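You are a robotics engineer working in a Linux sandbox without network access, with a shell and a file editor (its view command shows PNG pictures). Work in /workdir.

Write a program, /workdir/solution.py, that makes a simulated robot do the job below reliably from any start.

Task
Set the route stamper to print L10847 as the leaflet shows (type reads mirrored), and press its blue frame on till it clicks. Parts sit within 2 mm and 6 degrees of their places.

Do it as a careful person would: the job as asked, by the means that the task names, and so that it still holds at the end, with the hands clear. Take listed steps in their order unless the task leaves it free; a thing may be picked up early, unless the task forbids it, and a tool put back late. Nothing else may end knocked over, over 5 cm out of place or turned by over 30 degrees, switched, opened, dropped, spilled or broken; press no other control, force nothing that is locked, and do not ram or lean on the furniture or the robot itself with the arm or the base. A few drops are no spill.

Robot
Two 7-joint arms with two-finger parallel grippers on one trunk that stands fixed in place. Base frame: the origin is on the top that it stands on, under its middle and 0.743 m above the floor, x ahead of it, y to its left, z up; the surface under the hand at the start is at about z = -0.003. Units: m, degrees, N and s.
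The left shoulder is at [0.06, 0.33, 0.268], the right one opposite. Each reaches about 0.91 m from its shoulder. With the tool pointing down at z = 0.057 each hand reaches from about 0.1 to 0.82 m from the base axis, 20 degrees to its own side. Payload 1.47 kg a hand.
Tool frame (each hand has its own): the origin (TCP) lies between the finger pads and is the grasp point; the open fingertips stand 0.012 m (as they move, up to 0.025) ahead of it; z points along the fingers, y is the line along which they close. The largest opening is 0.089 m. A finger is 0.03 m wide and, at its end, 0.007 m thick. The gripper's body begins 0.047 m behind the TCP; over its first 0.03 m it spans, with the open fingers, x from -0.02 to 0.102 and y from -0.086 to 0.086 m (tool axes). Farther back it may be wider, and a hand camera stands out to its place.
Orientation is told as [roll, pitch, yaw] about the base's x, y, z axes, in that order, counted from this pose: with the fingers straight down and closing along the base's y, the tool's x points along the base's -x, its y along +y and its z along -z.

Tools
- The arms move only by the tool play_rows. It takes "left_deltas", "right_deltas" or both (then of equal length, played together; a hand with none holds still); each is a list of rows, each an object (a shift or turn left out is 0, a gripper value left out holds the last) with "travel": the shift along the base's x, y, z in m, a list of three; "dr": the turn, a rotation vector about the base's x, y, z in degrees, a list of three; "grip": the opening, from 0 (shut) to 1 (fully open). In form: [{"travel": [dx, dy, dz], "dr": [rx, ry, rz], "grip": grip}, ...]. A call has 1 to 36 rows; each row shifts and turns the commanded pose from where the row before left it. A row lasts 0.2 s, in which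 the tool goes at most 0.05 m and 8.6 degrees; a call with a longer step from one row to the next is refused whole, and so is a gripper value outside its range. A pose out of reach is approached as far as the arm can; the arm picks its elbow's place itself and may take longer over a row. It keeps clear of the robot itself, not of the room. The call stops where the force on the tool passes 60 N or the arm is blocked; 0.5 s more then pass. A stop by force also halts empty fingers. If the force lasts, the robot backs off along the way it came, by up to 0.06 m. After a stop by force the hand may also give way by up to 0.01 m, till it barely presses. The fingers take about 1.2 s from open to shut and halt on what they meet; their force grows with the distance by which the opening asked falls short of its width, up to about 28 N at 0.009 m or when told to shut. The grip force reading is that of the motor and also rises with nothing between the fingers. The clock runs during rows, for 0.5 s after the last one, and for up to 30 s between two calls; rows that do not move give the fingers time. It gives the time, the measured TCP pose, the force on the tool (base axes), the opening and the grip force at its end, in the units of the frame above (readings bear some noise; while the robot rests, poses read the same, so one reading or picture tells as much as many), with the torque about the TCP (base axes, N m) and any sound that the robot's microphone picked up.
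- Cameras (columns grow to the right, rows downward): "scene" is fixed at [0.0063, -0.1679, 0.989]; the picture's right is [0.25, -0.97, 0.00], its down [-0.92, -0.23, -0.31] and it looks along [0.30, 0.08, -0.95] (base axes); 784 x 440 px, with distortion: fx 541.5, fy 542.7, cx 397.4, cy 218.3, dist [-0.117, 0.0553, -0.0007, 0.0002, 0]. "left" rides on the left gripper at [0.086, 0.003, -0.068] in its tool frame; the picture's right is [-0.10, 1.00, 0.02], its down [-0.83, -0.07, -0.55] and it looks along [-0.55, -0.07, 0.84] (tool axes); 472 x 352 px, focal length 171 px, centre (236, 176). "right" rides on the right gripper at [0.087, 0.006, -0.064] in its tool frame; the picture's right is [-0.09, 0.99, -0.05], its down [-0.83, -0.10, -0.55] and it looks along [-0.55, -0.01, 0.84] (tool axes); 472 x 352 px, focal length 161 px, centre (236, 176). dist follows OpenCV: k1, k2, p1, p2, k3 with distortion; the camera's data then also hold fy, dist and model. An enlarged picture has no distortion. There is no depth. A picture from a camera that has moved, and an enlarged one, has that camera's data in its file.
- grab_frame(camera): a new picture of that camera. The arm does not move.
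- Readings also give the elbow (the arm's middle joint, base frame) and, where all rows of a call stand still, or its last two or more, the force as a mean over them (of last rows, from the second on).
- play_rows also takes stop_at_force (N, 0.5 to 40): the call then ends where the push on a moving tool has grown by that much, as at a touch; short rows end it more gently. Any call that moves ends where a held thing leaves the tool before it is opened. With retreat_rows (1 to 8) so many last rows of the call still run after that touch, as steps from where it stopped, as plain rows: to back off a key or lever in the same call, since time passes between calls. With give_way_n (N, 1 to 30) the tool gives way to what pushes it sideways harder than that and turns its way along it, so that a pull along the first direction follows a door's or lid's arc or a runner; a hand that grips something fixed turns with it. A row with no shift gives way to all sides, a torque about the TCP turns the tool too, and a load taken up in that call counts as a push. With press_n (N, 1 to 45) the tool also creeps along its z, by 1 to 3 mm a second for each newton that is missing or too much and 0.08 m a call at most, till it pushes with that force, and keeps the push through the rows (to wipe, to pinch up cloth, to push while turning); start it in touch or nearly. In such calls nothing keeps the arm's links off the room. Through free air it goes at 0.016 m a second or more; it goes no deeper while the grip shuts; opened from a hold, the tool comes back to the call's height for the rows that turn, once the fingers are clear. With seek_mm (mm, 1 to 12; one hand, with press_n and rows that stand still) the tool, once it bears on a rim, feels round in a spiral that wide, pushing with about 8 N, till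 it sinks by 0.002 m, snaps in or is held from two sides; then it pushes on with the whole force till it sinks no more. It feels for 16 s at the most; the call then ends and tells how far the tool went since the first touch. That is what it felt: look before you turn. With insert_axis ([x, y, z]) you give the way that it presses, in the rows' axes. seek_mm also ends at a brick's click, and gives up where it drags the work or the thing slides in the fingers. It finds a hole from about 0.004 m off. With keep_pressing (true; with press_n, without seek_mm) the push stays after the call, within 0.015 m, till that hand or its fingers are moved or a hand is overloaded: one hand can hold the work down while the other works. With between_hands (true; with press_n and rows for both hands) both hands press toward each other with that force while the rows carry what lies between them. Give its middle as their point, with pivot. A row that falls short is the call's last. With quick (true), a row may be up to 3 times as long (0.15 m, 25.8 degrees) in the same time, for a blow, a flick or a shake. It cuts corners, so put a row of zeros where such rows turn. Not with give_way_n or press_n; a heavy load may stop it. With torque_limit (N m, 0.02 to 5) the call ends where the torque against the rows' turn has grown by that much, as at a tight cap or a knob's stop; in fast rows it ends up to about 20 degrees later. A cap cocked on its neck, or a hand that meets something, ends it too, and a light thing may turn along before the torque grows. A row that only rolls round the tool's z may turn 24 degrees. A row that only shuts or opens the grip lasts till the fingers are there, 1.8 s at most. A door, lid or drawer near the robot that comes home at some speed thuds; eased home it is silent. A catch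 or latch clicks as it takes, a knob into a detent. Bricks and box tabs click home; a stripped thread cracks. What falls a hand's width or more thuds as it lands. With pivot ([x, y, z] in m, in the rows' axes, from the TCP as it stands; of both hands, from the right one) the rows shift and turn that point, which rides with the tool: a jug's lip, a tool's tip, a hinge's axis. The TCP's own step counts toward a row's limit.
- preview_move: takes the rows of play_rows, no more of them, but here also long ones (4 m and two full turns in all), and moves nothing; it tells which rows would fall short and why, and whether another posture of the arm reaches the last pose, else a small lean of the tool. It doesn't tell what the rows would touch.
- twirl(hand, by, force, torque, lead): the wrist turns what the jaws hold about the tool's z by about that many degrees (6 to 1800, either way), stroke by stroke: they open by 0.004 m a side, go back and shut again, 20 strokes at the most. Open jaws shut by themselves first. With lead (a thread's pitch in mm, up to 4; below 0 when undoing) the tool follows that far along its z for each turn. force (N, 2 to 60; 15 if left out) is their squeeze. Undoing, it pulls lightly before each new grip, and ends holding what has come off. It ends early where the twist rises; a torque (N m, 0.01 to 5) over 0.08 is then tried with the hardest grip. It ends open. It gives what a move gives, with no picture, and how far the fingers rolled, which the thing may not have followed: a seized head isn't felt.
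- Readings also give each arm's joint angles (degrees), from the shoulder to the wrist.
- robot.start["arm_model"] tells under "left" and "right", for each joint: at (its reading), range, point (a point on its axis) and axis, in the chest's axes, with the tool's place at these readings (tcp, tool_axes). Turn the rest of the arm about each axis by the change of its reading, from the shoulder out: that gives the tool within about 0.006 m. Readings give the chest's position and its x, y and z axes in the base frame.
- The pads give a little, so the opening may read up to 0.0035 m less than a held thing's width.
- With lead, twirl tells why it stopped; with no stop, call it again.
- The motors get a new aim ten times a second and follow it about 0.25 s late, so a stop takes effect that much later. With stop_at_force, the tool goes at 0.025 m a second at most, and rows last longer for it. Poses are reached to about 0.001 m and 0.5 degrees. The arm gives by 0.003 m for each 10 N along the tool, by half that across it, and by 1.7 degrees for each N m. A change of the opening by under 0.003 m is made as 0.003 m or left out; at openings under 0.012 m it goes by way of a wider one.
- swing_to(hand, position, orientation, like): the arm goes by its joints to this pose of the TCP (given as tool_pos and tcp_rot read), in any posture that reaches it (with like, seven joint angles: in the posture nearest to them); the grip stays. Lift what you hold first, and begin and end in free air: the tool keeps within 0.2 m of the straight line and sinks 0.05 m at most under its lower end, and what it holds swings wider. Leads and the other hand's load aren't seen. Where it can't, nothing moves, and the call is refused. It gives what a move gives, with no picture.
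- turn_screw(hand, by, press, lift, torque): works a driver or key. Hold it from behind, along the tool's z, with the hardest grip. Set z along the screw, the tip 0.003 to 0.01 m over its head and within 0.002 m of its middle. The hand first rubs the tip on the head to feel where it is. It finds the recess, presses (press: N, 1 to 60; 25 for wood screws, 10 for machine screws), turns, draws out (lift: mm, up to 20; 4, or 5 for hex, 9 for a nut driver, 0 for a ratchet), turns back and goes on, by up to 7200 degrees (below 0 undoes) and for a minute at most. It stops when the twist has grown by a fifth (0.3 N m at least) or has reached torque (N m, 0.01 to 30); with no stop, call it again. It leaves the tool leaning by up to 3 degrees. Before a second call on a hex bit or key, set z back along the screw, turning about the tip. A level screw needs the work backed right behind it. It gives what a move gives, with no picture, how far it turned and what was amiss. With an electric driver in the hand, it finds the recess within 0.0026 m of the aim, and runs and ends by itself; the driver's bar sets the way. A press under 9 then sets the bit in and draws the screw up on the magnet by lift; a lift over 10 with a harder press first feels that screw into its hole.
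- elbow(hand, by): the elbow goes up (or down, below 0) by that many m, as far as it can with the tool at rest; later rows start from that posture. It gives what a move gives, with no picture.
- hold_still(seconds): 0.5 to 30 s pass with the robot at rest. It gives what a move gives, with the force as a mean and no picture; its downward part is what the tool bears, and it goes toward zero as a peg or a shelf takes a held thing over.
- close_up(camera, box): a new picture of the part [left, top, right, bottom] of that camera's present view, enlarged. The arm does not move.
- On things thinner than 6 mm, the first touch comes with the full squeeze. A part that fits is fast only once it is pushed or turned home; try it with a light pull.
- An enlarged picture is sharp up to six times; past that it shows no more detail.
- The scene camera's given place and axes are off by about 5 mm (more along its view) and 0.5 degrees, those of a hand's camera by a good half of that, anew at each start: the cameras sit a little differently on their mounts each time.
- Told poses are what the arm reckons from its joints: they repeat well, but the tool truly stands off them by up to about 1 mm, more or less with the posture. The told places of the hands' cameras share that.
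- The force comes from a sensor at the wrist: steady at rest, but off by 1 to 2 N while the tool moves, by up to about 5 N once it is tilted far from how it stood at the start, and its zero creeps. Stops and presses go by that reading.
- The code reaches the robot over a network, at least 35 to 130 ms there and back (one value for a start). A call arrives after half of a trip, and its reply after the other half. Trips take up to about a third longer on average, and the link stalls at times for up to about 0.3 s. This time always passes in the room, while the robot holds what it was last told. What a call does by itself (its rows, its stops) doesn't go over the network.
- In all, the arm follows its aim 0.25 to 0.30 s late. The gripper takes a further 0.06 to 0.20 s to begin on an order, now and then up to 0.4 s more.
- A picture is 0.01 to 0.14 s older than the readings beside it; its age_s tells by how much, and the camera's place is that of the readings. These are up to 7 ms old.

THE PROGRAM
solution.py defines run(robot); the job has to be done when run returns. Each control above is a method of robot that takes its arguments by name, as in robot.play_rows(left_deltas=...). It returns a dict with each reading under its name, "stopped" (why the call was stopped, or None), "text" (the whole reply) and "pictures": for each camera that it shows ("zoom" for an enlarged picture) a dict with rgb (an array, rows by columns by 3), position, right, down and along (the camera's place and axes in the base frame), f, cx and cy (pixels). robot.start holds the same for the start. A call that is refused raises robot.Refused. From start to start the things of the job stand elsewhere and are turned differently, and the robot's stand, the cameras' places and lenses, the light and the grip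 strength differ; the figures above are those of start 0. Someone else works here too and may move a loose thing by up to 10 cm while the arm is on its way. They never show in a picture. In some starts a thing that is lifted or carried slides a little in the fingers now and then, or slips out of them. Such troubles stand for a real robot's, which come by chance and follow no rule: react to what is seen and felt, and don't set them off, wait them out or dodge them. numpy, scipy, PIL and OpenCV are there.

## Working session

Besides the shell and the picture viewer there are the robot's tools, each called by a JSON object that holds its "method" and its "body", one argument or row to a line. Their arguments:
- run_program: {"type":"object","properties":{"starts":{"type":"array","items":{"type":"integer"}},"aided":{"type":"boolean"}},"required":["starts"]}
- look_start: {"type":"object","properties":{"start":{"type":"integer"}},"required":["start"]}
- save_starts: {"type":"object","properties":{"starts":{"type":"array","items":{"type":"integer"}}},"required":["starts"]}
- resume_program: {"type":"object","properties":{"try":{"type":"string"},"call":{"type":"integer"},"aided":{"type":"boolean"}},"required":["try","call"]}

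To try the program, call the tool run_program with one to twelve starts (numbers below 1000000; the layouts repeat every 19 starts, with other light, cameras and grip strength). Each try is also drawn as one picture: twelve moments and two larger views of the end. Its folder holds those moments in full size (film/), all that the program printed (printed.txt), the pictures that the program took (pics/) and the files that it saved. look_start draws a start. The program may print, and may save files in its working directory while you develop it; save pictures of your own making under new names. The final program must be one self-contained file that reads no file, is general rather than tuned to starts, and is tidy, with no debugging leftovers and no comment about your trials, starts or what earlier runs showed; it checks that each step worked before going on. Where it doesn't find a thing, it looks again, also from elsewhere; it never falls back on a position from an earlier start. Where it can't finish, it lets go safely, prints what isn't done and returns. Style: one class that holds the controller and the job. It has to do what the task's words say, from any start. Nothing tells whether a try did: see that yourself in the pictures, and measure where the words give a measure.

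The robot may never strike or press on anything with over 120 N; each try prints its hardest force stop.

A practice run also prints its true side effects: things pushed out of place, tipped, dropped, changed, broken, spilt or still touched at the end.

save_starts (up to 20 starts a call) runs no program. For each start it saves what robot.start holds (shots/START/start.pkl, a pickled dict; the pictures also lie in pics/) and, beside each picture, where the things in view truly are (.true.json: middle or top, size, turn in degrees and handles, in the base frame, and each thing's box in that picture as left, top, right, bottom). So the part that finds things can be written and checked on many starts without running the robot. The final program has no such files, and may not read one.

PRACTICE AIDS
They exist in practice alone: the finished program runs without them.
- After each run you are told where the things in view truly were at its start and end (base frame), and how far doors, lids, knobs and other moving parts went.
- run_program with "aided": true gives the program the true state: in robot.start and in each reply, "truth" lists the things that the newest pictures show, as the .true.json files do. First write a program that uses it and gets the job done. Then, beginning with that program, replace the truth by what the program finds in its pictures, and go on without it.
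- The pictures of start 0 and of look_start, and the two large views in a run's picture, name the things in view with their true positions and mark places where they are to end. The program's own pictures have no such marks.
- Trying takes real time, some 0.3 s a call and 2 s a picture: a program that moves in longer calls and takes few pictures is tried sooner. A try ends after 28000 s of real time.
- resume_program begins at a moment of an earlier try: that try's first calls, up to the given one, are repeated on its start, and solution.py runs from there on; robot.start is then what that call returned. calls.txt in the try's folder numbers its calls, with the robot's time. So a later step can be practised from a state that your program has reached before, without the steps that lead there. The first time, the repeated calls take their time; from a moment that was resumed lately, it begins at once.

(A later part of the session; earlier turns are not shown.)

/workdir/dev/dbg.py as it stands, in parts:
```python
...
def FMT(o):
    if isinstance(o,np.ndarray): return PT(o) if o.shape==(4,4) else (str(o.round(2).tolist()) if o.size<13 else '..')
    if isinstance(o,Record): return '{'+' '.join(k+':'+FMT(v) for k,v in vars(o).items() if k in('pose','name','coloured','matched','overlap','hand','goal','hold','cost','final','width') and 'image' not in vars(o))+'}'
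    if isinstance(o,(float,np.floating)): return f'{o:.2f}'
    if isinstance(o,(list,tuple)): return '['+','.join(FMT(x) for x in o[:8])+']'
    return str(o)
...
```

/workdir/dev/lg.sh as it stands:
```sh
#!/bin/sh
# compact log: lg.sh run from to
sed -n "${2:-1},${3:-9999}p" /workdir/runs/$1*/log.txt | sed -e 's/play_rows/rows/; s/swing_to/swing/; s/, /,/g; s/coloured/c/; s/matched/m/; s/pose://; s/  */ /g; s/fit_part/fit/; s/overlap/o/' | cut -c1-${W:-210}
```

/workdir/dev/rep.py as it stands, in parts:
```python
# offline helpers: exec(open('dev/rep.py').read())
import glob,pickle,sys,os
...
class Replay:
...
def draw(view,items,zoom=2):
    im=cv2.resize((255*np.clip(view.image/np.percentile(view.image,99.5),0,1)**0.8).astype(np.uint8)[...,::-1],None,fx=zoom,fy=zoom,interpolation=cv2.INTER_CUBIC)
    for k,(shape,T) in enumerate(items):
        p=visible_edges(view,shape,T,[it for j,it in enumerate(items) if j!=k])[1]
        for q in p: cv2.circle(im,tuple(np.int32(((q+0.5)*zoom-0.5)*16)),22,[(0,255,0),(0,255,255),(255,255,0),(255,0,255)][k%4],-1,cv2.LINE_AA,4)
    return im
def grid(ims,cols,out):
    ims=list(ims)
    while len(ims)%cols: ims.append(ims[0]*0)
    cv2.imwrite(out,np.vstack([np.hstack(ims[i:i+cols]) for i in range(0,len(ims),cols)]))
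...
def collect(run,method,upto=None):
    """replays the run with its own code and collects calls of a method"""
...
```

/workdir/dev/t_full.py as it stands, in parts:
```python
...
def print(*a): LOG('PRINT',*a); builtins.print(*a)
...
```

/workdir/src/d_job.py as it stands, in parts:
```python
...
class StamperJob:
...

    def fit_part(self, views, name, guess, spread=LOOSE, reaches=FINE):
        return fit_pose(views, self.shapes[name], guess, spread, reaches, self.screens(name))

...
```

View /tmp/m.png

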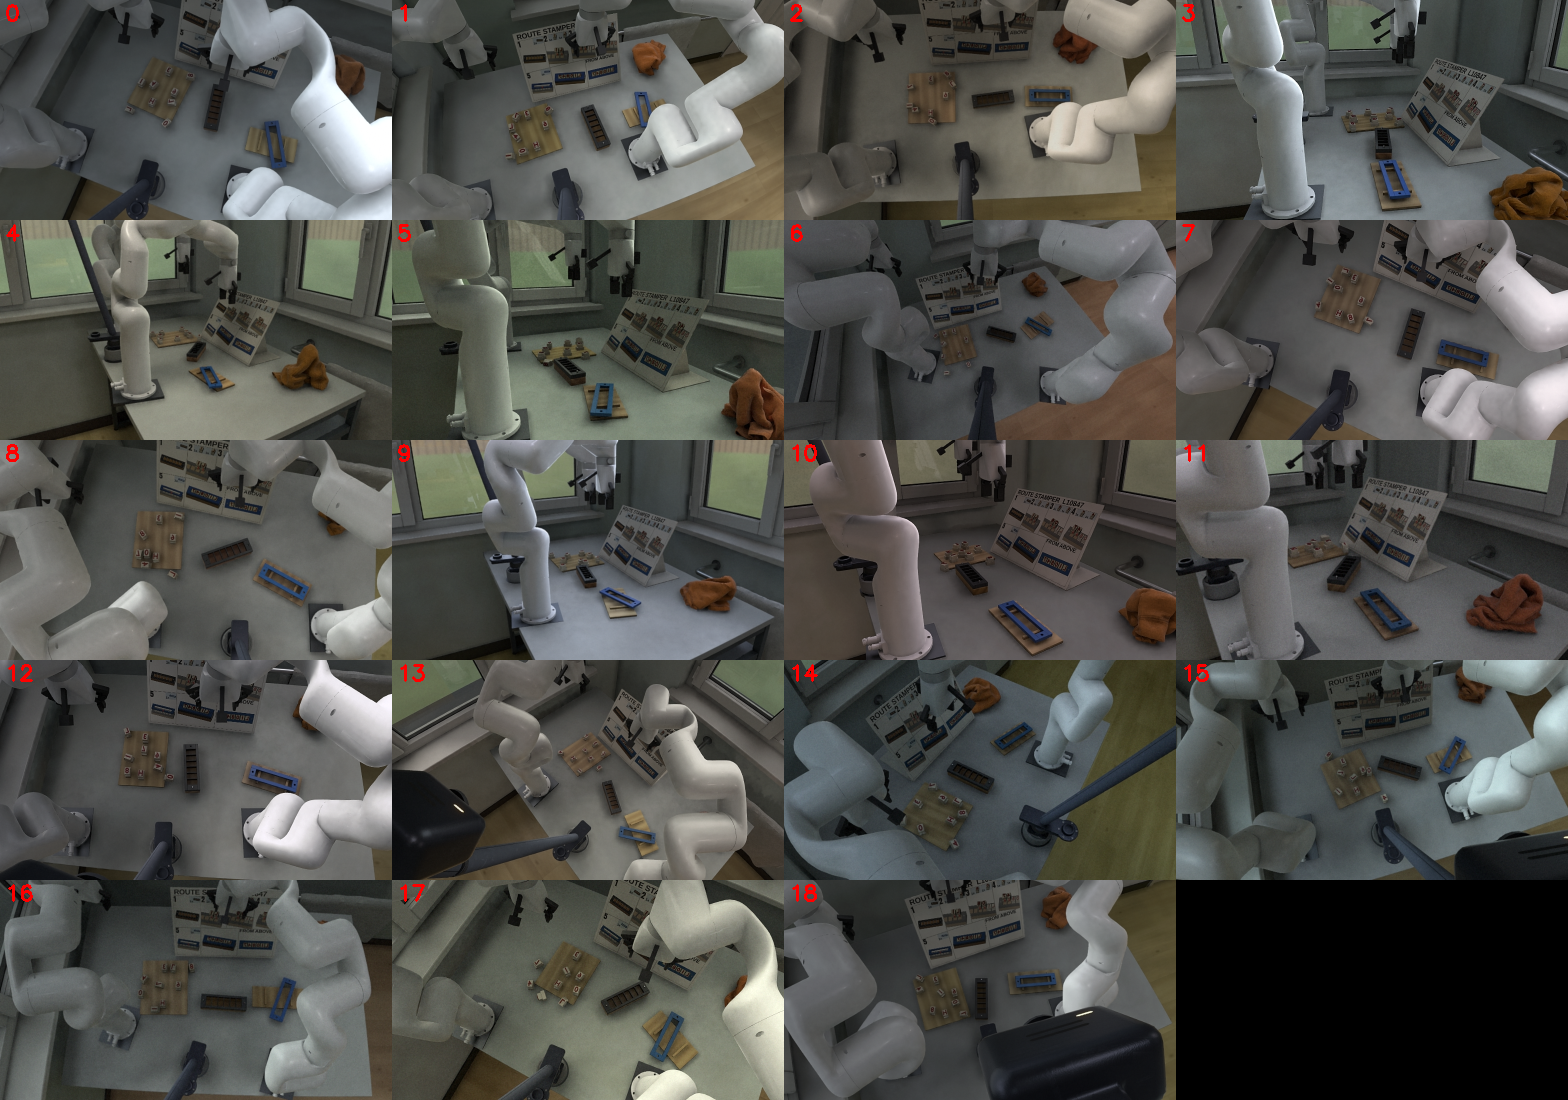

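```bash
cd /workdir && W=150 dev/lg.sh 018_start5 196 282 | grep -v "^fit\|^ fit" | uniq -c | cut -c5-
```

```text
  1 forget 8 -> None
  1 plan 8 -> {hold:(21.0,0.0,20.7) yaw -180.0 tilt 109.6 width:33.35 cost:9.46 hand:left name:8}
  1  [188] rows left 182.1 [0.2297,0.0508,0.1439] [0.3,-11.9,53.8] [44,-18,20,148,-6,54,-59] F [0.0,-0.2,0.0] w 0.0324 
  1  [189] swing left 183.4 [0.2265,0.0477,0.1446] [0.3,-20.1,53.9] [68,-12,2,144,-18,61,-46] F [0.0,0.0,0.3] w 0.0324 
  1  [190] rows left 185.1 [0.2269,0.0478,0.0876] [0.3,-20.1,53.9] [66,-4,2,147,-21,51,-42] F [-0.2,-0.1,0.5] w 0.0324 
  1 read_block -> {(239.3,65.0,1.3) yaw -151.5 tilt 90.2 c:0.81 m:0.84 name:8 o:0.96}
  1 forget 8 -> None
  1 plan 8 -> {hold:(21.0,-0.0,20.8) yaw -180.0 tilt 109.8 width:33.35 cost:10.01 hand:left name:8}
  1 is_seated 8 -> False
  1  [194] rows left 187.4 [0.2269,0.0478,0.0877] [0.3,-20.0,53.9] [66,-4,2,147,-21,51,-42] F [-0.1,0.0,0.5] w 0.0443 
  1  [195] rows left 188.6 [0.2273,0.0479,0.0866] [0.3,-20.0,53.9] [66,-4,2,147,-22,51,-42] F [-0.2,0.0,0.6] w 0.0443 
  1  [196] rows left 193.1 [0.2267,0.0481,0.022] [-0.3,-19.8,54.1] [65,6,2,149,-28,39,-34] F [-0.3,-0.2,0.6] w 0.0443 
  1  [198] rows left 195.0 [0.2266,0.048,0.022] [-0.3,-19.8,54.1] [65,6,2,149,-28,39,-34] F [-0.4,-0.2,0.9] w 0.0332 
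  1  [199] rows left 196.7 [0.2271,0.0481,0.0906] [-0.3,-19.8,54.1] [65,-5,4,148,-21,51,-42] F [-0.5,-0.1,0.2] w 0.0332 
  1 free_place -> (163.9,-49.3,20.5) yaw 30.0 tilt 125.2
  1 glide left -> False
  1  [200] rows left 198.9 [0.2272,0.0482,0.1479] [-0.3,-19.8,54.1] [65,-13,4,144,-18,61,-46] F [-0.3,0.0,0.0] w 0.0332 
  1  [201] swing left 201.0 [0.3305,0.1645,0.3207] [0.0,-0.2,148.8] [5,-34,20,130,11,82,-11] F [-0.3,0.0,-0.1] w 0.0332 
  9 REFUSED swing it found no way there; nothing moved
  1  [212] rows left 204.5 [0.3299,0.1647,0.3828] [0.0,0.0,148.6] [5,-32,18,119,10,92,-11] F [-0.3,0.1,0.0] w 0.0332 
  3 REFUSED swing it found no way there; nothing moved
  1 PRINT Setback with block 8: the arm does not get there.
  1 free_place -> (163.9,-49.3,20.5) yaw 30.0 tilt 125.2
  1 glide left -> False
 12 REFUSED swing it found no way there; nothing moved
  1  [228] swing left 208.0 [0.3304,0.1646,0.3202] [0.0,0.0,148.5] [6,-34,19,131,11,82,-11] F [-0.4,0.0,0.0] w 0.0332 
  9 REFUSED swing it found no way there; nothing moved
  1  [239] rows left 211.7 [0.3305,0.1648,0.3824] [0.0,0.0,148.6] [5,-32,18,119,9,92,-11] F [-0.2,-0.1,0.0] w 0.0332 
  3 REFUSED swing it found no way there; nothing moved
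  1 PRINT Setback with block 8: the arm does not get there.
  1 free_place -> (163.9,-49.3,20.5) yaw 30.0 tilt 125.2
  1 glide left -> False
  1  [243] swing left 216.9 [0.1634,-0.0493,0.1448] [0.0,55.0,-150.2] [98,17,1,119,-40,86,147] F [-0.5,-0.3,0.4] w 0.0332 
  1  [245] rows left 220.0 [0.1643,-0.0493,0.088] [0.0,54.9,-150.2] [97,24,1,120,-42,80,152] F [-0.5,-0.2,0.6] w 0.0332 
  1  [246] rows left 223.0 [0.1642,-0.0495,0.0309] [0.0,54.9,-150.2] [96,32,0,118,-43,75,156] F [-0.5,0.0,0.7] w 0.0332 
  1 TRUTH moved figure eight type block [180. -40. 19.] [180. -40. 9.]
  1  [247] rows left 225.2 [0.1643,-0.0493,0.0205] [0.0,54.9,-150.2] [96,34,0,118,-43,74,157] F [-0.4,-0.1,0.7] w 0.0332 
  1 TRUTH moved figure eight type block [180. -40. 9.] [177. -42. 7.]
  1  [248] rows left 227.1 [0.1643,-0.0493,0.0205] [0.0,54.9,-150.2] [96,34,0,118,-43,74,157] F [-0.3,-0.1,0.9] w 0.0413 
  1  [249] rows left 228.7 [0.1643,-0.0493,0.0854] [0.0,54.9,-150.2] [96,24,1,120,-42,80,152] F [-0.5,0.0,0.6] w 0.0413 
  1 plan 8 -> {hold:(-5.2,0.0,40.5) yaw 180.0 tilt 180.0 width:24.42 cost:0.76 hand:left name:8}
  1  [250] rows left 230.2 [0.1638,-0.0497,0.1432] [0.0,54.8,-150.2] [96,17,2,119,-41,86,147] F [-0.4,-0.2,0.7] w 0.0416 
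  1  [251] swing left 232.2 [0.191,-0.0347,0.1434] [-0.1,-15.0,-150.0] [87,-10,-23,143,16,46,83] F [0.1,0.1,0.1] w 0.0413 
  1  [252] rows left 233.9 [0.1909,-0.0342,0.0859] [-0.1,-15.2,-150.1] [87,-1,-23,146,25,37,74] F [-0.1,-0.2,0.2] w 0.0413 
  1 read_block -> {(177.1,-42.1,-8.1) yaw -150.1 tilt 0.7 c:0.77 m:0.87 name:8 o:0.93}
  1 forget 8 -> None
```

```bash
cd /workdir && W=150 dev/lg.sh 018_start5 432 580 | uniq -c | cut -c5- | grep -v "read_block\|^... fit \[" | awk 'NR<=95 || NR>125'
```

```text
  1 is_seated 1 -> True
  1 fit 0 -> {(290.7,-75.6,15.1) yaw -80.0 tilt 0.9 c:0.99 m:0.96}
  1 fit 0 -> {(290.7,-75.5,15.1) yaw -80.0 tilt 0.7 c:0.99 m:0.95}
  1 fit 0 -> {(290.5,-75.2,15.5) yaw -79.9 tilt 0.0 c:0.96 m:0.94}
  1  SEAT 0 [-0.51,-0.03,-0.05] [0.0,0.02,0.04]
  1 is_seated 0 -> True
  1 fit 8 -> {(287.0,-53.9,15.4) yaw -79.4 tilt 0.6 c:0.94 m:0.97}
  1 fit 8 -> {(287.0,-53.8,15.4) yaw -79.4 tilt 0.6 c:0.94 m:0.97}
  1 fit 8 -> {(286.7,-53.7,15.6) yaw -79.3 tilt 0.0 c:0.92 m:0.96}
  1  SEAT 8 [-0.22,0.02,0.06] [0.0,0.02,0.62]
  1 is_seated 8 -> True
  2 fit 4 -> {(283.4,-30.9,14.6) yaw -79.5 tilt 2.1 c:0.94 m:0.95}
  1 fit 4 -> {(283.1,-32.0,15.4) yaw -79.9 tilt 0.0 c:0.96 m:0.88}
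  1  SEAT 4 [-0.18,0.18,-0.15] [0.0,0.02,0.11]
  1 is_seated 4 -> True
  1 fit 7 -> {(279.4,-12.9,15.8) yaw -79.8 tilt 4.4 c:0.93 m:0.75}
  1 fit 7 -> {(279.4,-12.9,15.7) yaw -79.8 tilt 4.4 c:0.94 m:0.77}
  1 fit 7 -> {(280.4,-13.1,11.6) yaw -80.2 tilt 0.0 c:0.20 m:0.36}
  1 forget 7 -> None
  1 PRINT Setback with the frame: it is not where it was seen.
  1  [343] swing right 330.6 [0.3297,-0.4001,0.3303] [0.0,-0.1,-90.0] [-15,-39,0,134,0,85,-105] F [0.1,-0.2,-0.2] w 0.0888 
  1  [344] swing left 332.7 [0.2959,-0.0077,0.2645] [-0.3,7.9,12.5] [49,-10,2,121,8,72,-119] F [0.2,0.2,0.3] w 0.0324 
  1 plan 7 -> {hold:(-5.2,0.0,40.5) yaw -0.0 tilt 180.0 width:24.42 cost:2.75 hand:left name:7}
  1  [351] swing left 336.5 [0.2759,-0.005,0.142] [-3.8,-1.2,100.4] [51,-7,8,140,-4,47,-18] F [0.1,0.5,0.7] w 0.0324 
  1  [352] rows left 338.2 [0.2763,-0.0047,0.0909] [-3.8,-1.2,100.3] [50,0,8,143,-6,38,-16] F [0.0,0.4,0.7] w 0.0324 
  1 forget 7 -> None
  1 fit 7 -> {(280.0,-9.7,15.5) yaw -79.9 tilt 0.7 c:1.00 m:0.96}
  1 fit 7 -> {(280.0,-9.8,15.6) yaw -80.0 tilt 0.7 c:0.99 m:0.93}
  1 fit 7 -> {(280.0,-10.1,15.6) yaw -79.9 tilt 0.0 c:1.00 m:0.91}
  1 plan 7 -> {hold:(-5.2,0.0,40.5) yaw 180.0 tilt 180.0 width:24.42 cost:0.55 hand:left name:7}
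  1  [356] rows left 340.0 [0.2765,-0.0048,0.1427] [-3.8,-1.1,100.3] [56,-7,2,140,-5,47,-17] F [0.3,0.5,0.3] w 0.0324 
  1  [357] swing left 344.2 [0.2795,-0.0049,0.1412] [0.0,-0.1,-79.8] [49,-6,8,139,1,47,156] F [0.0,0.1,0.2] w 0.0324 
  1  [358] rows left 345.6 [0.2793,-0.0047,0.0911] [0.0,-0.1,-79.8] [48,0,8,142,0,38,157] F [0.0,0.4,0.5] w 0.0324 
  1 forget 7 -> None
  1 fit 7 -> {(280.4,-10.3,15.5) yaw -80.2 tilt 1.0 c:0.95 m:0.91}
  1 fit 7 -> {(280.3,-10.2,15.5) yaw -80.1 tilt 1.0 c:0.94 m:0.91}
  1 fit 7 -> {(280.3,-10.0,15.4) yaw -80.1 tilt 0.0 c:0.99 m:0.86}
  1 plan 7 -> {hold:(-5.2,0.0,40.5) yaw 180.0 tilt 180.0 width:24.42 cost:0.55 hand:left name:7}
  1  SEAT 7 [-0.27,1.31,-0.12] [0.0,0.02,-0.09]
  1 is_seated 7 -> True
  1 try_part 7 -> True
  1  [362] rows left 347.2 [0.2793,-0.0054,0.1415] [0.1,-0.2,-79.8] [48,-6,9,139,1,47,156] F [0.0,0.3,0.2] w 0.0324 
  1  [363] swing left 352.9 [0.3298,0.2498,0.3297] [-0.2,0.0,89.8] [-15,-43,21,134,14,87,-90] F [0.0,0.5,0.3] w 0.0324 
  1  [364] swing right 354.8 [0.3362,-0.0768,0.1303] [-0.1,8.2,-20.6] [39,-7,0,141,9,50,-126] F [-0.1,0.0,-0.4] w 0.0888 
  1  fit [[-0.12,-0.34,0.23,0.01,-0.07,0.01],0.81,0.81]
  1 fit body -> {(288.9,-64.7,28.1) yaw -79.9 tilt 0.0 c:0.99 m:0.83}
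  1 fit L -> {(298.7,-119.1,15.8) yaw -79.8 tilt 1.2 c:1.00 m:1.00}
  1 fit L -> {(298.7,-119.1,15.9) yaw -79.8 tilt 1.2 c:1.00 m:1.00}
  1 fit L -> {(298.3,-118.5,16.3) yaw -79.8 tilt 0.0 c:0.98 m:0.93}
  1  SEAT L [-0.53,-0.13,1.14] [-0.0,0.02,0.13]
  1 is_seated L -> True
  1 fit 1 -> {(294.0,-97.2,15.9) yaw -80.2 tilt 0.6 c:1.00 m:0.96}
  1 fit 1 -> {(294.0,-97.1,16.0) yaw -80.1 tilt 0.5 c:1.00 m:0.86}
  1 fit 1 -> {(293.8,-96.8,16.2) yaw -80.1 tilt 0.0 c:1.00 m:0.83}
  1  SEAT 1 [-0.58,-0.77,1.06] [-0.0,0.02,-0.17]
  1 is_seated 1 -> True
  1 fit 0 -> {(290.9,-75.6,15.2) yaw -80.0 tilt 0.7 c:0.97 m:0.95}
  1 fit 0 -> {(290.9,-75.7,15.2) yaw -80.0 tilt 0.8 c:0.97 m:0.95}
  1 fit 0 -> {(290.6,-75.3,15.6) yaw -79.9 tilt 0.0 c:0.97 m:0.93}
  1  SEAT 0 [-0.28,-0.18,0.52] [-0.0,0.02,0.07]
  1 is_seated 0 -> True
  1 fit 8 -> {(287.1,-54.0,15.5) yaw -79.4 tilt 0.6 c:0.95 m:0.97}
  1 fit 8 -> {(287.1,-54.0,15.5) yaw -79.4 tilt 0.6 c:0.94 m:0.97}
  1 fit 8 -> {(286.9,-53.9,15.7) yaw -79.3 tilt 0.0 c:0.93 m:0.96}
  1  SEAT 8 [0.03,-0.11,0.56] [-0.0,0.02,0.61]
  1 is_seated 8 -> True
  1 fit 4 -> {(283.5,-30.8,14.5) yaw -79.4 tilt 2.6 c:0.94 m:0.93}
  1 fit 4 -> {(283.3,-31.0,14.5) yaw -79.5 tilt 1.9 c:0.94 m:0.93}
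  1 fit 4 -> {(283.1,-32.2,15.7) yaw -79.9 tilt 0.0 c:0.96 m:0.92}
  1  SEAT 4 [0.09,-0.07,0.56] [-0.0,0.02,0.07]
  1 is_seated 4 -> True
  1 fit 7 -> {(279.4,-12.9,16.1) yaw -79.9 tilt 3.8 c:0.93 m:0.73}
  1 fit 7 -> {(279.4,-12.9,15.9) yaw -79.8 tilt 4.0 c:0.95 m:0.76}
  1 fit 7 -> {(279.3,-10.7,14.9) yaw -79.8 tilt 0.0 c:0.99 m:0.97}
  1  SEAT 7 [0.31,-0.05,-0.22] [-0.0,0.02,0.18]
  1 is_seated 7 -> True
  1  [374] swing right 357.8 [0.3149,-0.3179,0.2595] [0.2,8.2,-62.9] [-4,-42,0,146,7,79,-123] F [0.3,0.3,-0.2] w 0.0888 
  1  fit [[-0.1,-0.39,0.2,-0.0,-0.1,-0.01],0.86,0.86]
  1 fit frame -> {(340.6,-289.5,-6.9) yaw -111.9 tilt 9.3 c:0.55 m:0.55}
  1 fit frame -> {(339.5,-290.4,-6.4) yaw -111.8 tilt 9.4 c:0.62 m:0.62}
  1 fit frame -> {(339.4,-289.2,-5.9) yaw -111.9 tilt 0.0 c:0.59 m:0.59}
  1 fit frame -> {(341.8,-284.0,-5.8) yaw -111.9 tilt 9.1 c:0.64 m:0.64}
  1 fit frame -> {(344.8,-282.9,-9.6) yaw -111.8 tilt 22.0 c:0.75 m:0.75}
  1 spot_frame right -> (344.8,-282.9,-9.6) yaw -111.8 tilt 22.0
  1 forget frame -> None
  1 PRINT Setback with the frame: there is no way to take it.
  1  [380] swing right 360.2 [0.3618,-0.2993,0.2597] [-0.2,7.8,-60.6] [0,-31,0,140,7,75,-121] F [0.1,0.2,-0.2] w 0.0888 
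  1 fit frame -> {(338.7,-284.9,4.3) yaw -112.3 tilt 5.5 c:0.59 m:0.59}
  1 fit frame -> {(337.9,-284.8,5.7) yaw -112.0 tilt 0.9 c:0.70 m:0.70}
  1 fit frame -> {(337.8,-284.9,6.2) yaw -111.9 tilt 0.0 c:0.69 m:0.69}
  1 spot_frame right -> (337.8,-284.9,6.2) yaw -111.9 tilt 0.0
  1 plan frame -> {hold:(0.0,0.0,24.0) yaw 180.0 tilt 180.0 width:51.01 cost:0.98 hand:right name:frame}
  1  [383] swing right 363.0 [0.3381,-0.2851,0.1283] [0.2,-0.2,-112.0] [10,-30,0,162,0,48,-58] F [0.3,-0.2,0.0] w 0.0888 
  1  [384] rows right 364.7 [0.3376,-0.2849,0.0713] [0.1,-0.2,-111.9] [10,-19,0,166,-1,33,-58] F [0.0,0.0,0.0] w 0.0888 
  1 fit frame -> {(337.9,-284.7,5.5) yaw -112.0 tilt 0.7 c:0.85 m:0.85}
  1  [406] rows right 395.3 [0.2895,-0.064,0.0638] [0.2,0.1,-79.9] [32,-4,18,153,2,31,-53] F [-0.6,0.5,3.9] w 0.0332 
  1  [407] rows right 396.4 [0.2899,-0.0637,0.0634] [0.1,0.1,-79.9] [32,-4,18,153,2,31,-53] F [-2.7,-1.1,11.0] w 0.0335 
  1  [408] rows right 398.0 [0.2896,-0.0638,0.0614] [0.1,0.1,-79.9] [32,-4,18,153,2,30,-52] F [-1.7,-0.4,13.1] w 0.0397 ['heard: snap']
  1  [409] rows right 398.7 [0.2884,-0.065,0.063] [-0.1,0.0,-79.9] [32,-4,18,153,2,31,-53] F [0.2,0.3,0.1] w 0.0327 stopped in row 1 (right hand): the hel
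  1  [410] rows right 399.8 [0.2882,-0.0655,0.0834] [0.0,0.1,-79.9] [32,-8,17,152,4,35,-54] F [0.3,0.3,-0.1] w 0.0332 
  1 fit frame -> {(291.0,-65.0,28.5) yaw -79.5 tilt 0.6 c:0.63 m:0.63}
  1 fit frame -> {(291.0,-65.0,28.5) yaw -79.5 tilt 0.5 c:0.65 m:0.65}
  1 fit frame -> {(291.0,-65.1,28.8) yaw -79.5 tilt 0.0 c:0.61 m:0.61}
  1 forget frame -> None
  1 PRINT Setback with the frame: it is not where it was seen.
  1 PRINT The stamper is set to print L10847 and its frame has clicked on.
  1  [412] rows right 402.0 [0.2882,-0.0652,0.1761] [0.0,0.1,-79.9] [33,-20,15,146,7,54,-56] F [0.2,0.2,-0.2] w 0.0332 
  1 scale 168.70968460130314 table -8.199344913987655
```

```bash
cd /workdir && grep -n "snap" runs/017*/log.txt runs/014*/log.txt | cut -c1-60; n=$(grep -n snap runs/017*/log.txt | cut -d: -f1); W=170 dev/lg.sh 017 $((n-8)) $((n+3)); W=170 dev/lg.sh 018_start5 556 566
```

```text
runs/017_start0/log.txt:471:  [312] play_rows right 371.2 [0
runs/014_start3/log.txt:324:  [229] play_rows right 278.0 [0
runs/014_start4/log.txt:362:  [268] play_rows right 309.9 [0bash: runs/017_start0: value too great for base (error token is "017_start0")
```

```bash
cd /workdir && cat > /tmp/t.py <<'E'
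exec(open('dev/rep.py').read())
cs=collect('018_start5','fit_part')
fs=[c for c in cs if c.a[1]=='frame']
seen=set(); ims=[]
for c in fs[::-1]:
    if c.i in seen: continue
    seen.add(c.i); v=c.a[0][0]
    im=draw(v,[(c.job.shapes['frame'],c.out.pose)],1); cv2.putText(im,f'{c.i} {c.out.coloured:.2f}',(5,20),0,.7,(0,0,255),2); ims.append(im); print(c.i,FMT(c.out),im.shape)
grid([cv2.resize(i,(640,478)) for i in ims[::-1]],3,'/tmp/m.png')
E
python3 /tmp/t.py
```

```text
411 {pose:(291.0,-65.1,28.8) yaw -79.5 tilt 0.0 coloured:0.61 matched:0.61} (352, 472, 3)
402 {pose:(289.3,-64.4,29.4) yaw -79.9 tilt 0.0 coloured:0.67 matched:0.67} (352, 472, 3)
397 {pose:(358.6,-53.1,59.2) yaw -80.0 tilt 0.4 coloured:0.85 matched:0.85} (352, 472, 3)
390 {pose:(337.8,-284.7,5.7) yaw -111.9 tilt 0.0 coloured:0.80 matched:0.80} (352, 472, 3)
385 {pose:(337.8,-284.7,5.8) yaw -111.9 tilt 0.0 coloured:0.83 matched:0.83} (352, 472, 3)
382 {pose:(337.8,-284.9,6.2) yaw -111.9 tilt 0.0 coloured:0.69 matched:0.69} (352, 472, 3)
379 {pose:(344.8,-282.9,-9.6) yaw -111.8 tilt 22.0 coloured:0.75 matched:0.75} (352, 472, 3)
378 {pose:(339.4,-289.2,-5.9) yaw -111.9 tilt 0.0 coloured:0.59 matched:0.59} (352, 472, 3)
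```

View /tmp/m.png

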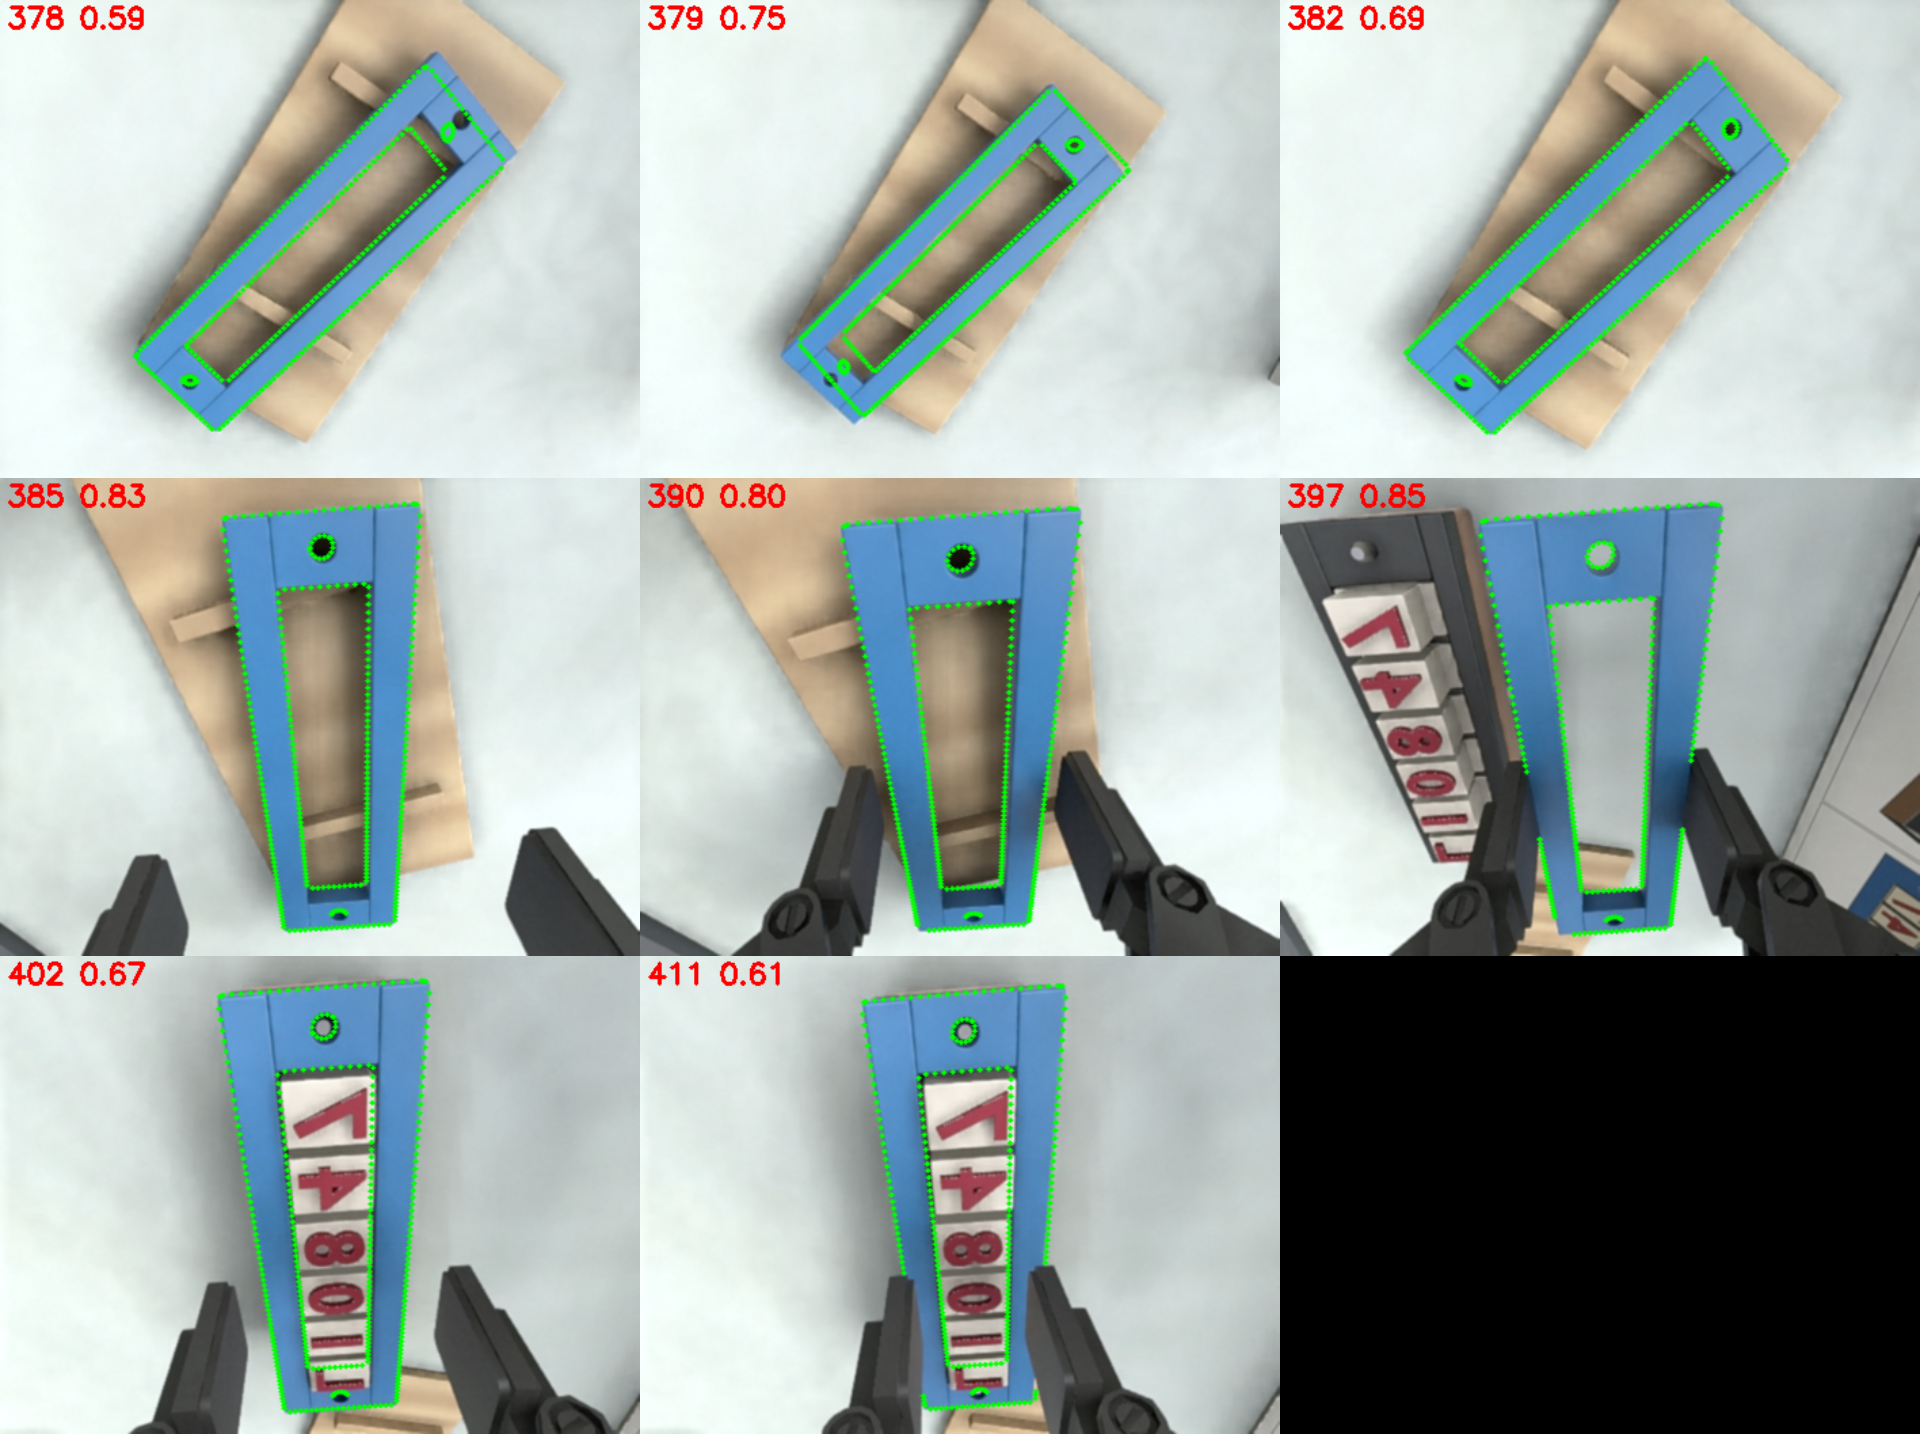

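```bash
cd /workdir && sed -n '/^def visible_edges/,/^def red_blobs/p' src/b_vision.py; n=$(grep -h -n snap runs/017_start0/log.txt | cut -d: -f1); W=170 dev/lg.sh 017_start0 $((n-8)) $((n+3)); W=170 dev/lg.sh 018_start5 556 566
```

```text
def visible_edges(view, shape, T, screens):
    """The shape's edge points that the view shows, with their outward pixel normals and tones."""
    point, along, face_a, face_b, tone, bevel = np.split(shape.samples, [3, 6, 9, 12, 15], axis=1)
    sight = unit(apply(inv(T), view.pose[:3, 3]) - point)
    facing_a, facing_b = dot(sight, face_a), dot(sight, face_b)
    outline = facing_a * facing_b < 0
    keep = outline | (~tone.any(1) & (np.minimum(facing_a, facing_b) > 0.15))
    keep[keep] = in_sight(view, apply(T, point[keep]), [(shape, T), *screens])
    corner = face_a + face_b
    out = unit(np.cross(along, sight))
    out *= np.sign(dot(out, corner))[:, None]
    point = (point + bevel * (np.where(outline[:, None], out, unit(corner)) - corner))[keep]
    pixel, ahead, beside = (pixels_of(view, apply(T, point + 0.1 * step))
                            for step in (0, along[keep], out[keep]))
    normal = unit(ahead - pixel)[:, ::-1] * (1, -1)
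    return point, pixel, normal * np.sign(dot(normal, beside - pixel))[:, None], tone[keep]


def find_edges(view, pixel, normal, tone, reach):
    """Along each normal: the offset of the likeliest edge within reach, and how sure it is."""
    stride = max(0.5, reach / 25)
    steps = np.arange(-np.ceil(reach / stride) - 4, np.ceil(reach / stride) + 5) * stride
    line = pixel[:, None] + steps[:, None] * normal[:, None]
    tangent = (normal[:, ::-1] * (1, -1))[:, None]
    profile = np.mean([sample(view.image, line + k * tangent) for k in (-3, -1.5, 0, 1.5, 3)], 0)
    slope = norm(profile[:, 4:-2] - profile[:, 2:-4], axis=2)
    before, here, after = slope[:, :-2], slope[:, 1:-1], slope[:, 2:]
    contrast = dot(np.log(profile[:, :-8] + 4) - np.log(profile[:, 8:] + 4), tone[:, None])
    strength = here * ((here >= before) & (here >= after))
    strength *= np.where(tone.any(1)[:, None], ramp(contrast, 0.05, 0.3), 1)
    best = np.arange(len(pixel)), np.argmax(strength * np.exp(-(steps[4:-4] / reach) ** 2), 1)
    bend = np.minimum(before[best] - 2 * here[best] + after[best], -1e-6)
    offset = steps[4:-4][best[1]] + stride * np.clip((before[best] - after[best]) / (2 * bend), -1, 1)
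    return offset, ramp(strength[best], view.noise, 3 * view.noise)


def fit(sightings, spread, reaches):
    """Finds the parameters x (about 0 +- spread) that lay the shapes' edges onto the pictures'.

    A sighting is (view, shape, place, screens), where place(x) is the shape's pose as that view
    sees it. Edges are sought within each of the reaches (mm) in turn. Gives x and the shares of
    the coloured edges and of all edges that are matched.
    """
    spread = np.array(spread, float)
    x = np.zeros(len(spread))
    for reach in reaches:
        rows = []
        for view, shape, place, screens in sightings:
            T = place(x)
            point, pixel, normal, tone = visible_edges(view, shape, T, screens)
            if len(point) < 8:
                continue
            density = pixels_per_mm(view, apply(T, point.mean(0)))
            offset, sure = find_edges(view, pixel, normal, tone, max(2.0, reach * density))
            slopes = [dot(pixels_of(view, apply(place(x + step), point)) - pixel, normal) / 1e-3
                      for step in 1e-3 * np.eye(len(x))]
            tolerance = max(0.7, 0.4 * reach * density)
            rows.append(np.c_[offset / tolerance, sure, tone.any(1), np.transpose(slopes) / tolerance])
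        if not rows:
            return x, 0.0, 0.0
        rows = np.vstack(rows)
        offset, sure, coloured, slopes = rows[:, 0], rows[:, 1], rows[:, 2], rows[:, 3:]
        step = np.zeros(len(x))
        for softness in (9, 4, 2, 1, 1, 1):
            weight = sure * (1 + coloured) / (1 + (offset - slopes @ step) ** 2 / softness) ** 2
            step = np.linalg.solve(slopes.T @ (slopes * weight[:, None]) + np.diag(spread ** -2),
                                   slopes.T @ (weight * offset) - x / spread ** 2)
        x = x + step
    matched = ramp(sure, 0, 0.3) * ramp(np.abs(offset - slopes @ step), 1.5, 0.5)
    return x, matched @ coloured / max(coloured.sum(), 15), matched.mean()


def fit_pose(views, shape, guess, spread, reaches, screens=()):
    """Refines a pose. The spread is that of shifts and turns along the shape's own axes."""
    def place(x):
        return guess @ shift(*(shape.middle + x[:3])) @ turn(*x[3:]) @ shift(*-shape.middle)

    x, coloured, matched = fit([(view, shape, place, screens) for view in views], spread, reaches)
    return Record(pose=place(x), coloured=coloured, matched=matched,
                  good=coloured > 0.62 and matched > 0.5)


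# ---------------------------------------------------------------- reading the type

RADII = np.linspace(0.1, 2.0, 14)
ANGLES = np.arange(72) * 5.0
POLAR = RADII[:, None, None] * np.c_[np.cos(np.radians(ANGLES)), np.sin(np.radians(ANGLES))]


def red_blobs(view):
TRUTH moved route stamper body [ 335. -156. 20.] [ 341. -152. 20.]
TRUTH moved figure four type block [ 369. -155. 37.] [ 375. -151. 37.]
TRUTH moved figure zero type block [ 323. -157. 37.] [ 329. -153. 37.]
TRUTH moved figure seven type block [ 392. -154. 37.] [ 398. -150. 37.]
TRUTH moved figure one type block [ 301. -157. 37.] [ 307. -153. 37.]
TRUTH moved letter l type block [ 278. -157. 37.] [ 284. -154. 37.]
TRUTH moved figure eight type block [ 347. -156. 37.] [ 353. -152. 37.]
TRUTH moved blue locking frame [ 335. -155. 42.] [ 341. -152. 41.]
 [312] rows right 371.2 [0.3382,-0.1563,0.0699] [-0.3,0.5,-178.5] [15,-10,18,158,6,31,26] F [-2.4,-3.0,35.1] w 0.034 ['heard: snap']
TRUTH moved route stamper body [ 341. -152. 20.] [ 336. -158. 20.]
TRUTH moved figure four type block [ 375. -151. 37.] [ 370. -156. 37.]
TRUTH moved figure zero type block [ 329. -153. 37.] [ 324. -158. 37.]
fit frame -> {(289.4,-64.4,29.1) yaw -80.1 tilt 0.8 c:0.82 m:0.82}
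fit frame -> {(289.3,-64.4,29.4) yaw -79.9 tilt 0.0 c:0.67 m:0.67}
 SEAT frame [-0.36,0.65,1.14] [-0.0,0.02,0.04]
is_seated frame -> True
 [403] rows right 390.5 [0.2887,-0.0649,0.0799] [0.2,0.0,-79.9] [32,-7,17,153,4,34,-54] F [0.1,0.1,-0.2] w 0.0332 
 [404] rows right 391.8 [0.289,-0.064,0.0761] [0.2,0.0,-79.9] [32,-6,17,153,3,33,-53] F [0.0,0.2,0.0] w 0.0332 
 [405] rows right 394.2 [0.2894,-0.0638,0.0639] [0.2,0.0,-79.9] [32,-4,18,153,2,31,-52] F [-0.2,-0.2,0.8] w 0.0332 stopped in row 9 (right hand): the force on the tool ch
 [406] rows right 395.3 [0.2895,-0.064,0.0638] [0.2,0.1,-79.9] [32,-4,18,153,2,31,-53] F [-0.6,0.5,3.9] w 0.0332 
 [407] rows right 396.4 [0.2899,-0.0637,0.0634] [0.1,0.1,-79.9] [32,-4,18,153,2,31,-53] F [-2.7,-1.1,11.0] w 0.0335 
 [408] rows right 398.0 [0.2896,-0.0638,0.0614] [0.1,0.1,-79.9] [32,-4,18,153,2,30,-52] F [-1.7,-0.4,13.1] w 0.0397 ['heard: snap']
 [409] rows right 398.7 [0.2884,-0.065,0.063] [-0.1,0.0,-79.9] [32,-4,18,153,2,31,-53] F [0.2,0.3,0.1] w 0.0327 stopped in row 1 (right hand): the held thing left the too
```

```bash
cd /workdir && cat > /tmp/t.py <<'E'
exec(open('dev/rep.py').read())
r=Replay('runs/018_start5')
for i in range(401,410):
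    n,k,o=r.log[i]
    if n=='play_rows': print(i+1,k if len(str(k))<200 else '',o['right_gripper_width'],o['right_grasp_force'],o['right_ft_force'],o['right_ft_torque'],list(o.get('pictures') or []),o['stopped'])
    print([ (t['name'][:9],t['centre'],t.get('turn')) for t in o.get('truth') or [] if 'frame' in t['name'] or 'body' in t['name']])
E
python3 /tmp/t.py; ls runs/018_start5 runs/018_start5/film; grep -h "F \[[^]]*, [1-4][0-9]\.[0-9]\]" runs/01[1-7]*/log.txt | sed -e 's/\[[-0-9, ]*\] F/F/' | cut -c1-170
```

```text
[('route sta', [0.289, -0.064, 0.014], None), ('blue lock', [0.289, -0.064, 0.035], None), ('frame res', [0.344, -0.268, -0.001], None)]
403 {'right_deltas': [{'grip': 0.36920397400990695}, {'travel': [0, 0, 0]}, {'travel': [0, 0, 0]}, {'travel': [0, 0, 0]}]} 0.0332 0.2 [0.1, 0.1, -0.2] [-0.01, 0.02, 0.0] [] None
[('route sta', [0.289, -0.064, 0.014], None), ('blue lock', [0.289, -0.064, 0.035], None), ('frame res', [0.344, -0.268, -0.001], None)]
404 {'right_deltas': [{'travel': [0.0005, 0.0005, -0.0044], 'dr': [-0.1, 0.2, -0.0]}, {'travel': [0, 0, 0]}, {'travel': [0, 0, 0]}]} 0.0332 0.2 [0.0, 0.2, 0.0] [-0.02, 0.01, 0.0] [] None
[('route sta', [0.289, -0.064, 0.014], None), ('blue lock', [0.289, -0.064, 0.035], None), ('frame res', [0.344, -0.268, -0.001], None)]
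405  0.0332 0.4 [-0.2, -0.2, 0.8] [-0.02, 0.02, 0.01] [] stopped in row 9 (right hand): the force on the tool changed by as much as was asked; the commanded pose now lies on the row's line, as far along as the tool got
[('route sta', [0.289, -0.064, 0.014], None), ('blue lock', [0.289, -0.064, 0.035], None), ('frame res', [0.344, -0.268, -0.001], None)]
406 {'right_deltas': [{'travel': [-0.0001, -0.0006, -0.0025]}, {'travel': [0, 0, 0]}]} 0.0332 0.5 [-0.6, 0.5, 3.9] [-0.05, 0.09, 0.01] [] None
[('route sta', [0.289, -0.064, 0.014], None), ('blue lock', [0.289, -0.064, 0.035], None), ('frame res', [0.344, -0.268, -0.001], None)]
407 {'right_deltas': [{'travel': [-0.0002, -0.0004, -0.0025]}, {'travel': [0, 0, 0]}]} 0.0335 1.6 [-2.7, -1.1, 11.0] [-0.1, 0.17, -0.02] [] None
[('route sta', [0.289, -0.064, 0.014], None), ('blue lock', [0.29, -0.064, 0.035], None), ('frame res', [0.344, -0.268, -0.001], None)]
408 {'right_deltas': [{'travel': [-0.0006, -0.0007, -0.0025]}, {'travel': [0, 0, 0]}]} 0.0397 3.2 [-1.7, -0.4, 13.1] [-0.19, 0.18, -0.01] [] None
[('route sta', [0.29, -0.064, 0.014], None), ('blue lock', [0.29, -0.064, 0.034], None), ('frame res', [0.344, -0.268, -0.001], None)]
409 {'right_deltas': [{'travel': [0.0008, 0.0011, 0.0057], 'dr': [-0.0, 0.2, -0.0]}]} 0.0327 0.0 [0.2, 0.3, 0.1] [-0.03, 0.04, 0.01] [] stopped in row 1 (right hand): the held thing left the tool; the commanded pose is now the measured one
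[('route sta', [0.291, -0.064, 0.014], None), ('blue lock', [0.291, -0.064, 0.034], None), ('frame res', [0.344, -0.268, -0.001], None)]
410 {'right_deltas': [{'travel': [0.0, 0.0, 0.0104], 'dr': [0.0, 0.0, 0.0]}, {'travel': [0.0, 0.0, 0.0104], 'dr': [0.0, 0.0, 0.0]}]} 0.0332 0.0 [0.3, 0.3, -0.1] [-0.04, 0.05, 0.0] [] None
[('route sta', [0.291, -0.064, 0.014], None), ('blue lock', [0.291, -0.064, 0.034], None), ('frame res', [0.344, -0.268, -0.001], None)]
runs/018_start5:
calls.txt
film
film.png
log.txt
pics
printed.txt
rec.pkl
solution.py

runs/018_start5/film:
00_0s.png
01_22s.png
02_40s.png
03_66s.png
04_98s.png
05_121s.png
06_154s.png
07_181s.png
08_229s.png
09_283s.png
10_333s.png
11_402s.png
  [225] play_rows right 279.3 [0.328, -0.0557, 0.0678] [0.3, 0.2, -95.6] F [0.1, -1.0, 14.9] w 0.0333  
  [226] play_rows right 282.0 [0.3299, -0.0531, 0.0679] [0.5, 0.3, -95.5] F [-3.4, -1.0, 29.1] w 0.03  
  [227] play_rows right 285.4 [0.3332, -0.0504, 0.0671] [1.3, 0.5, -95.6] F [-3.6, -1.2, 45.8] w 0.0339  
  [312] play_rows right 371.2 [0.3382, -0.1563, 0.0699] [-0.3, 0.5, -178.5] F [-2.4, -3.0, 35.1] w 0.034  ['heard: snap']
```

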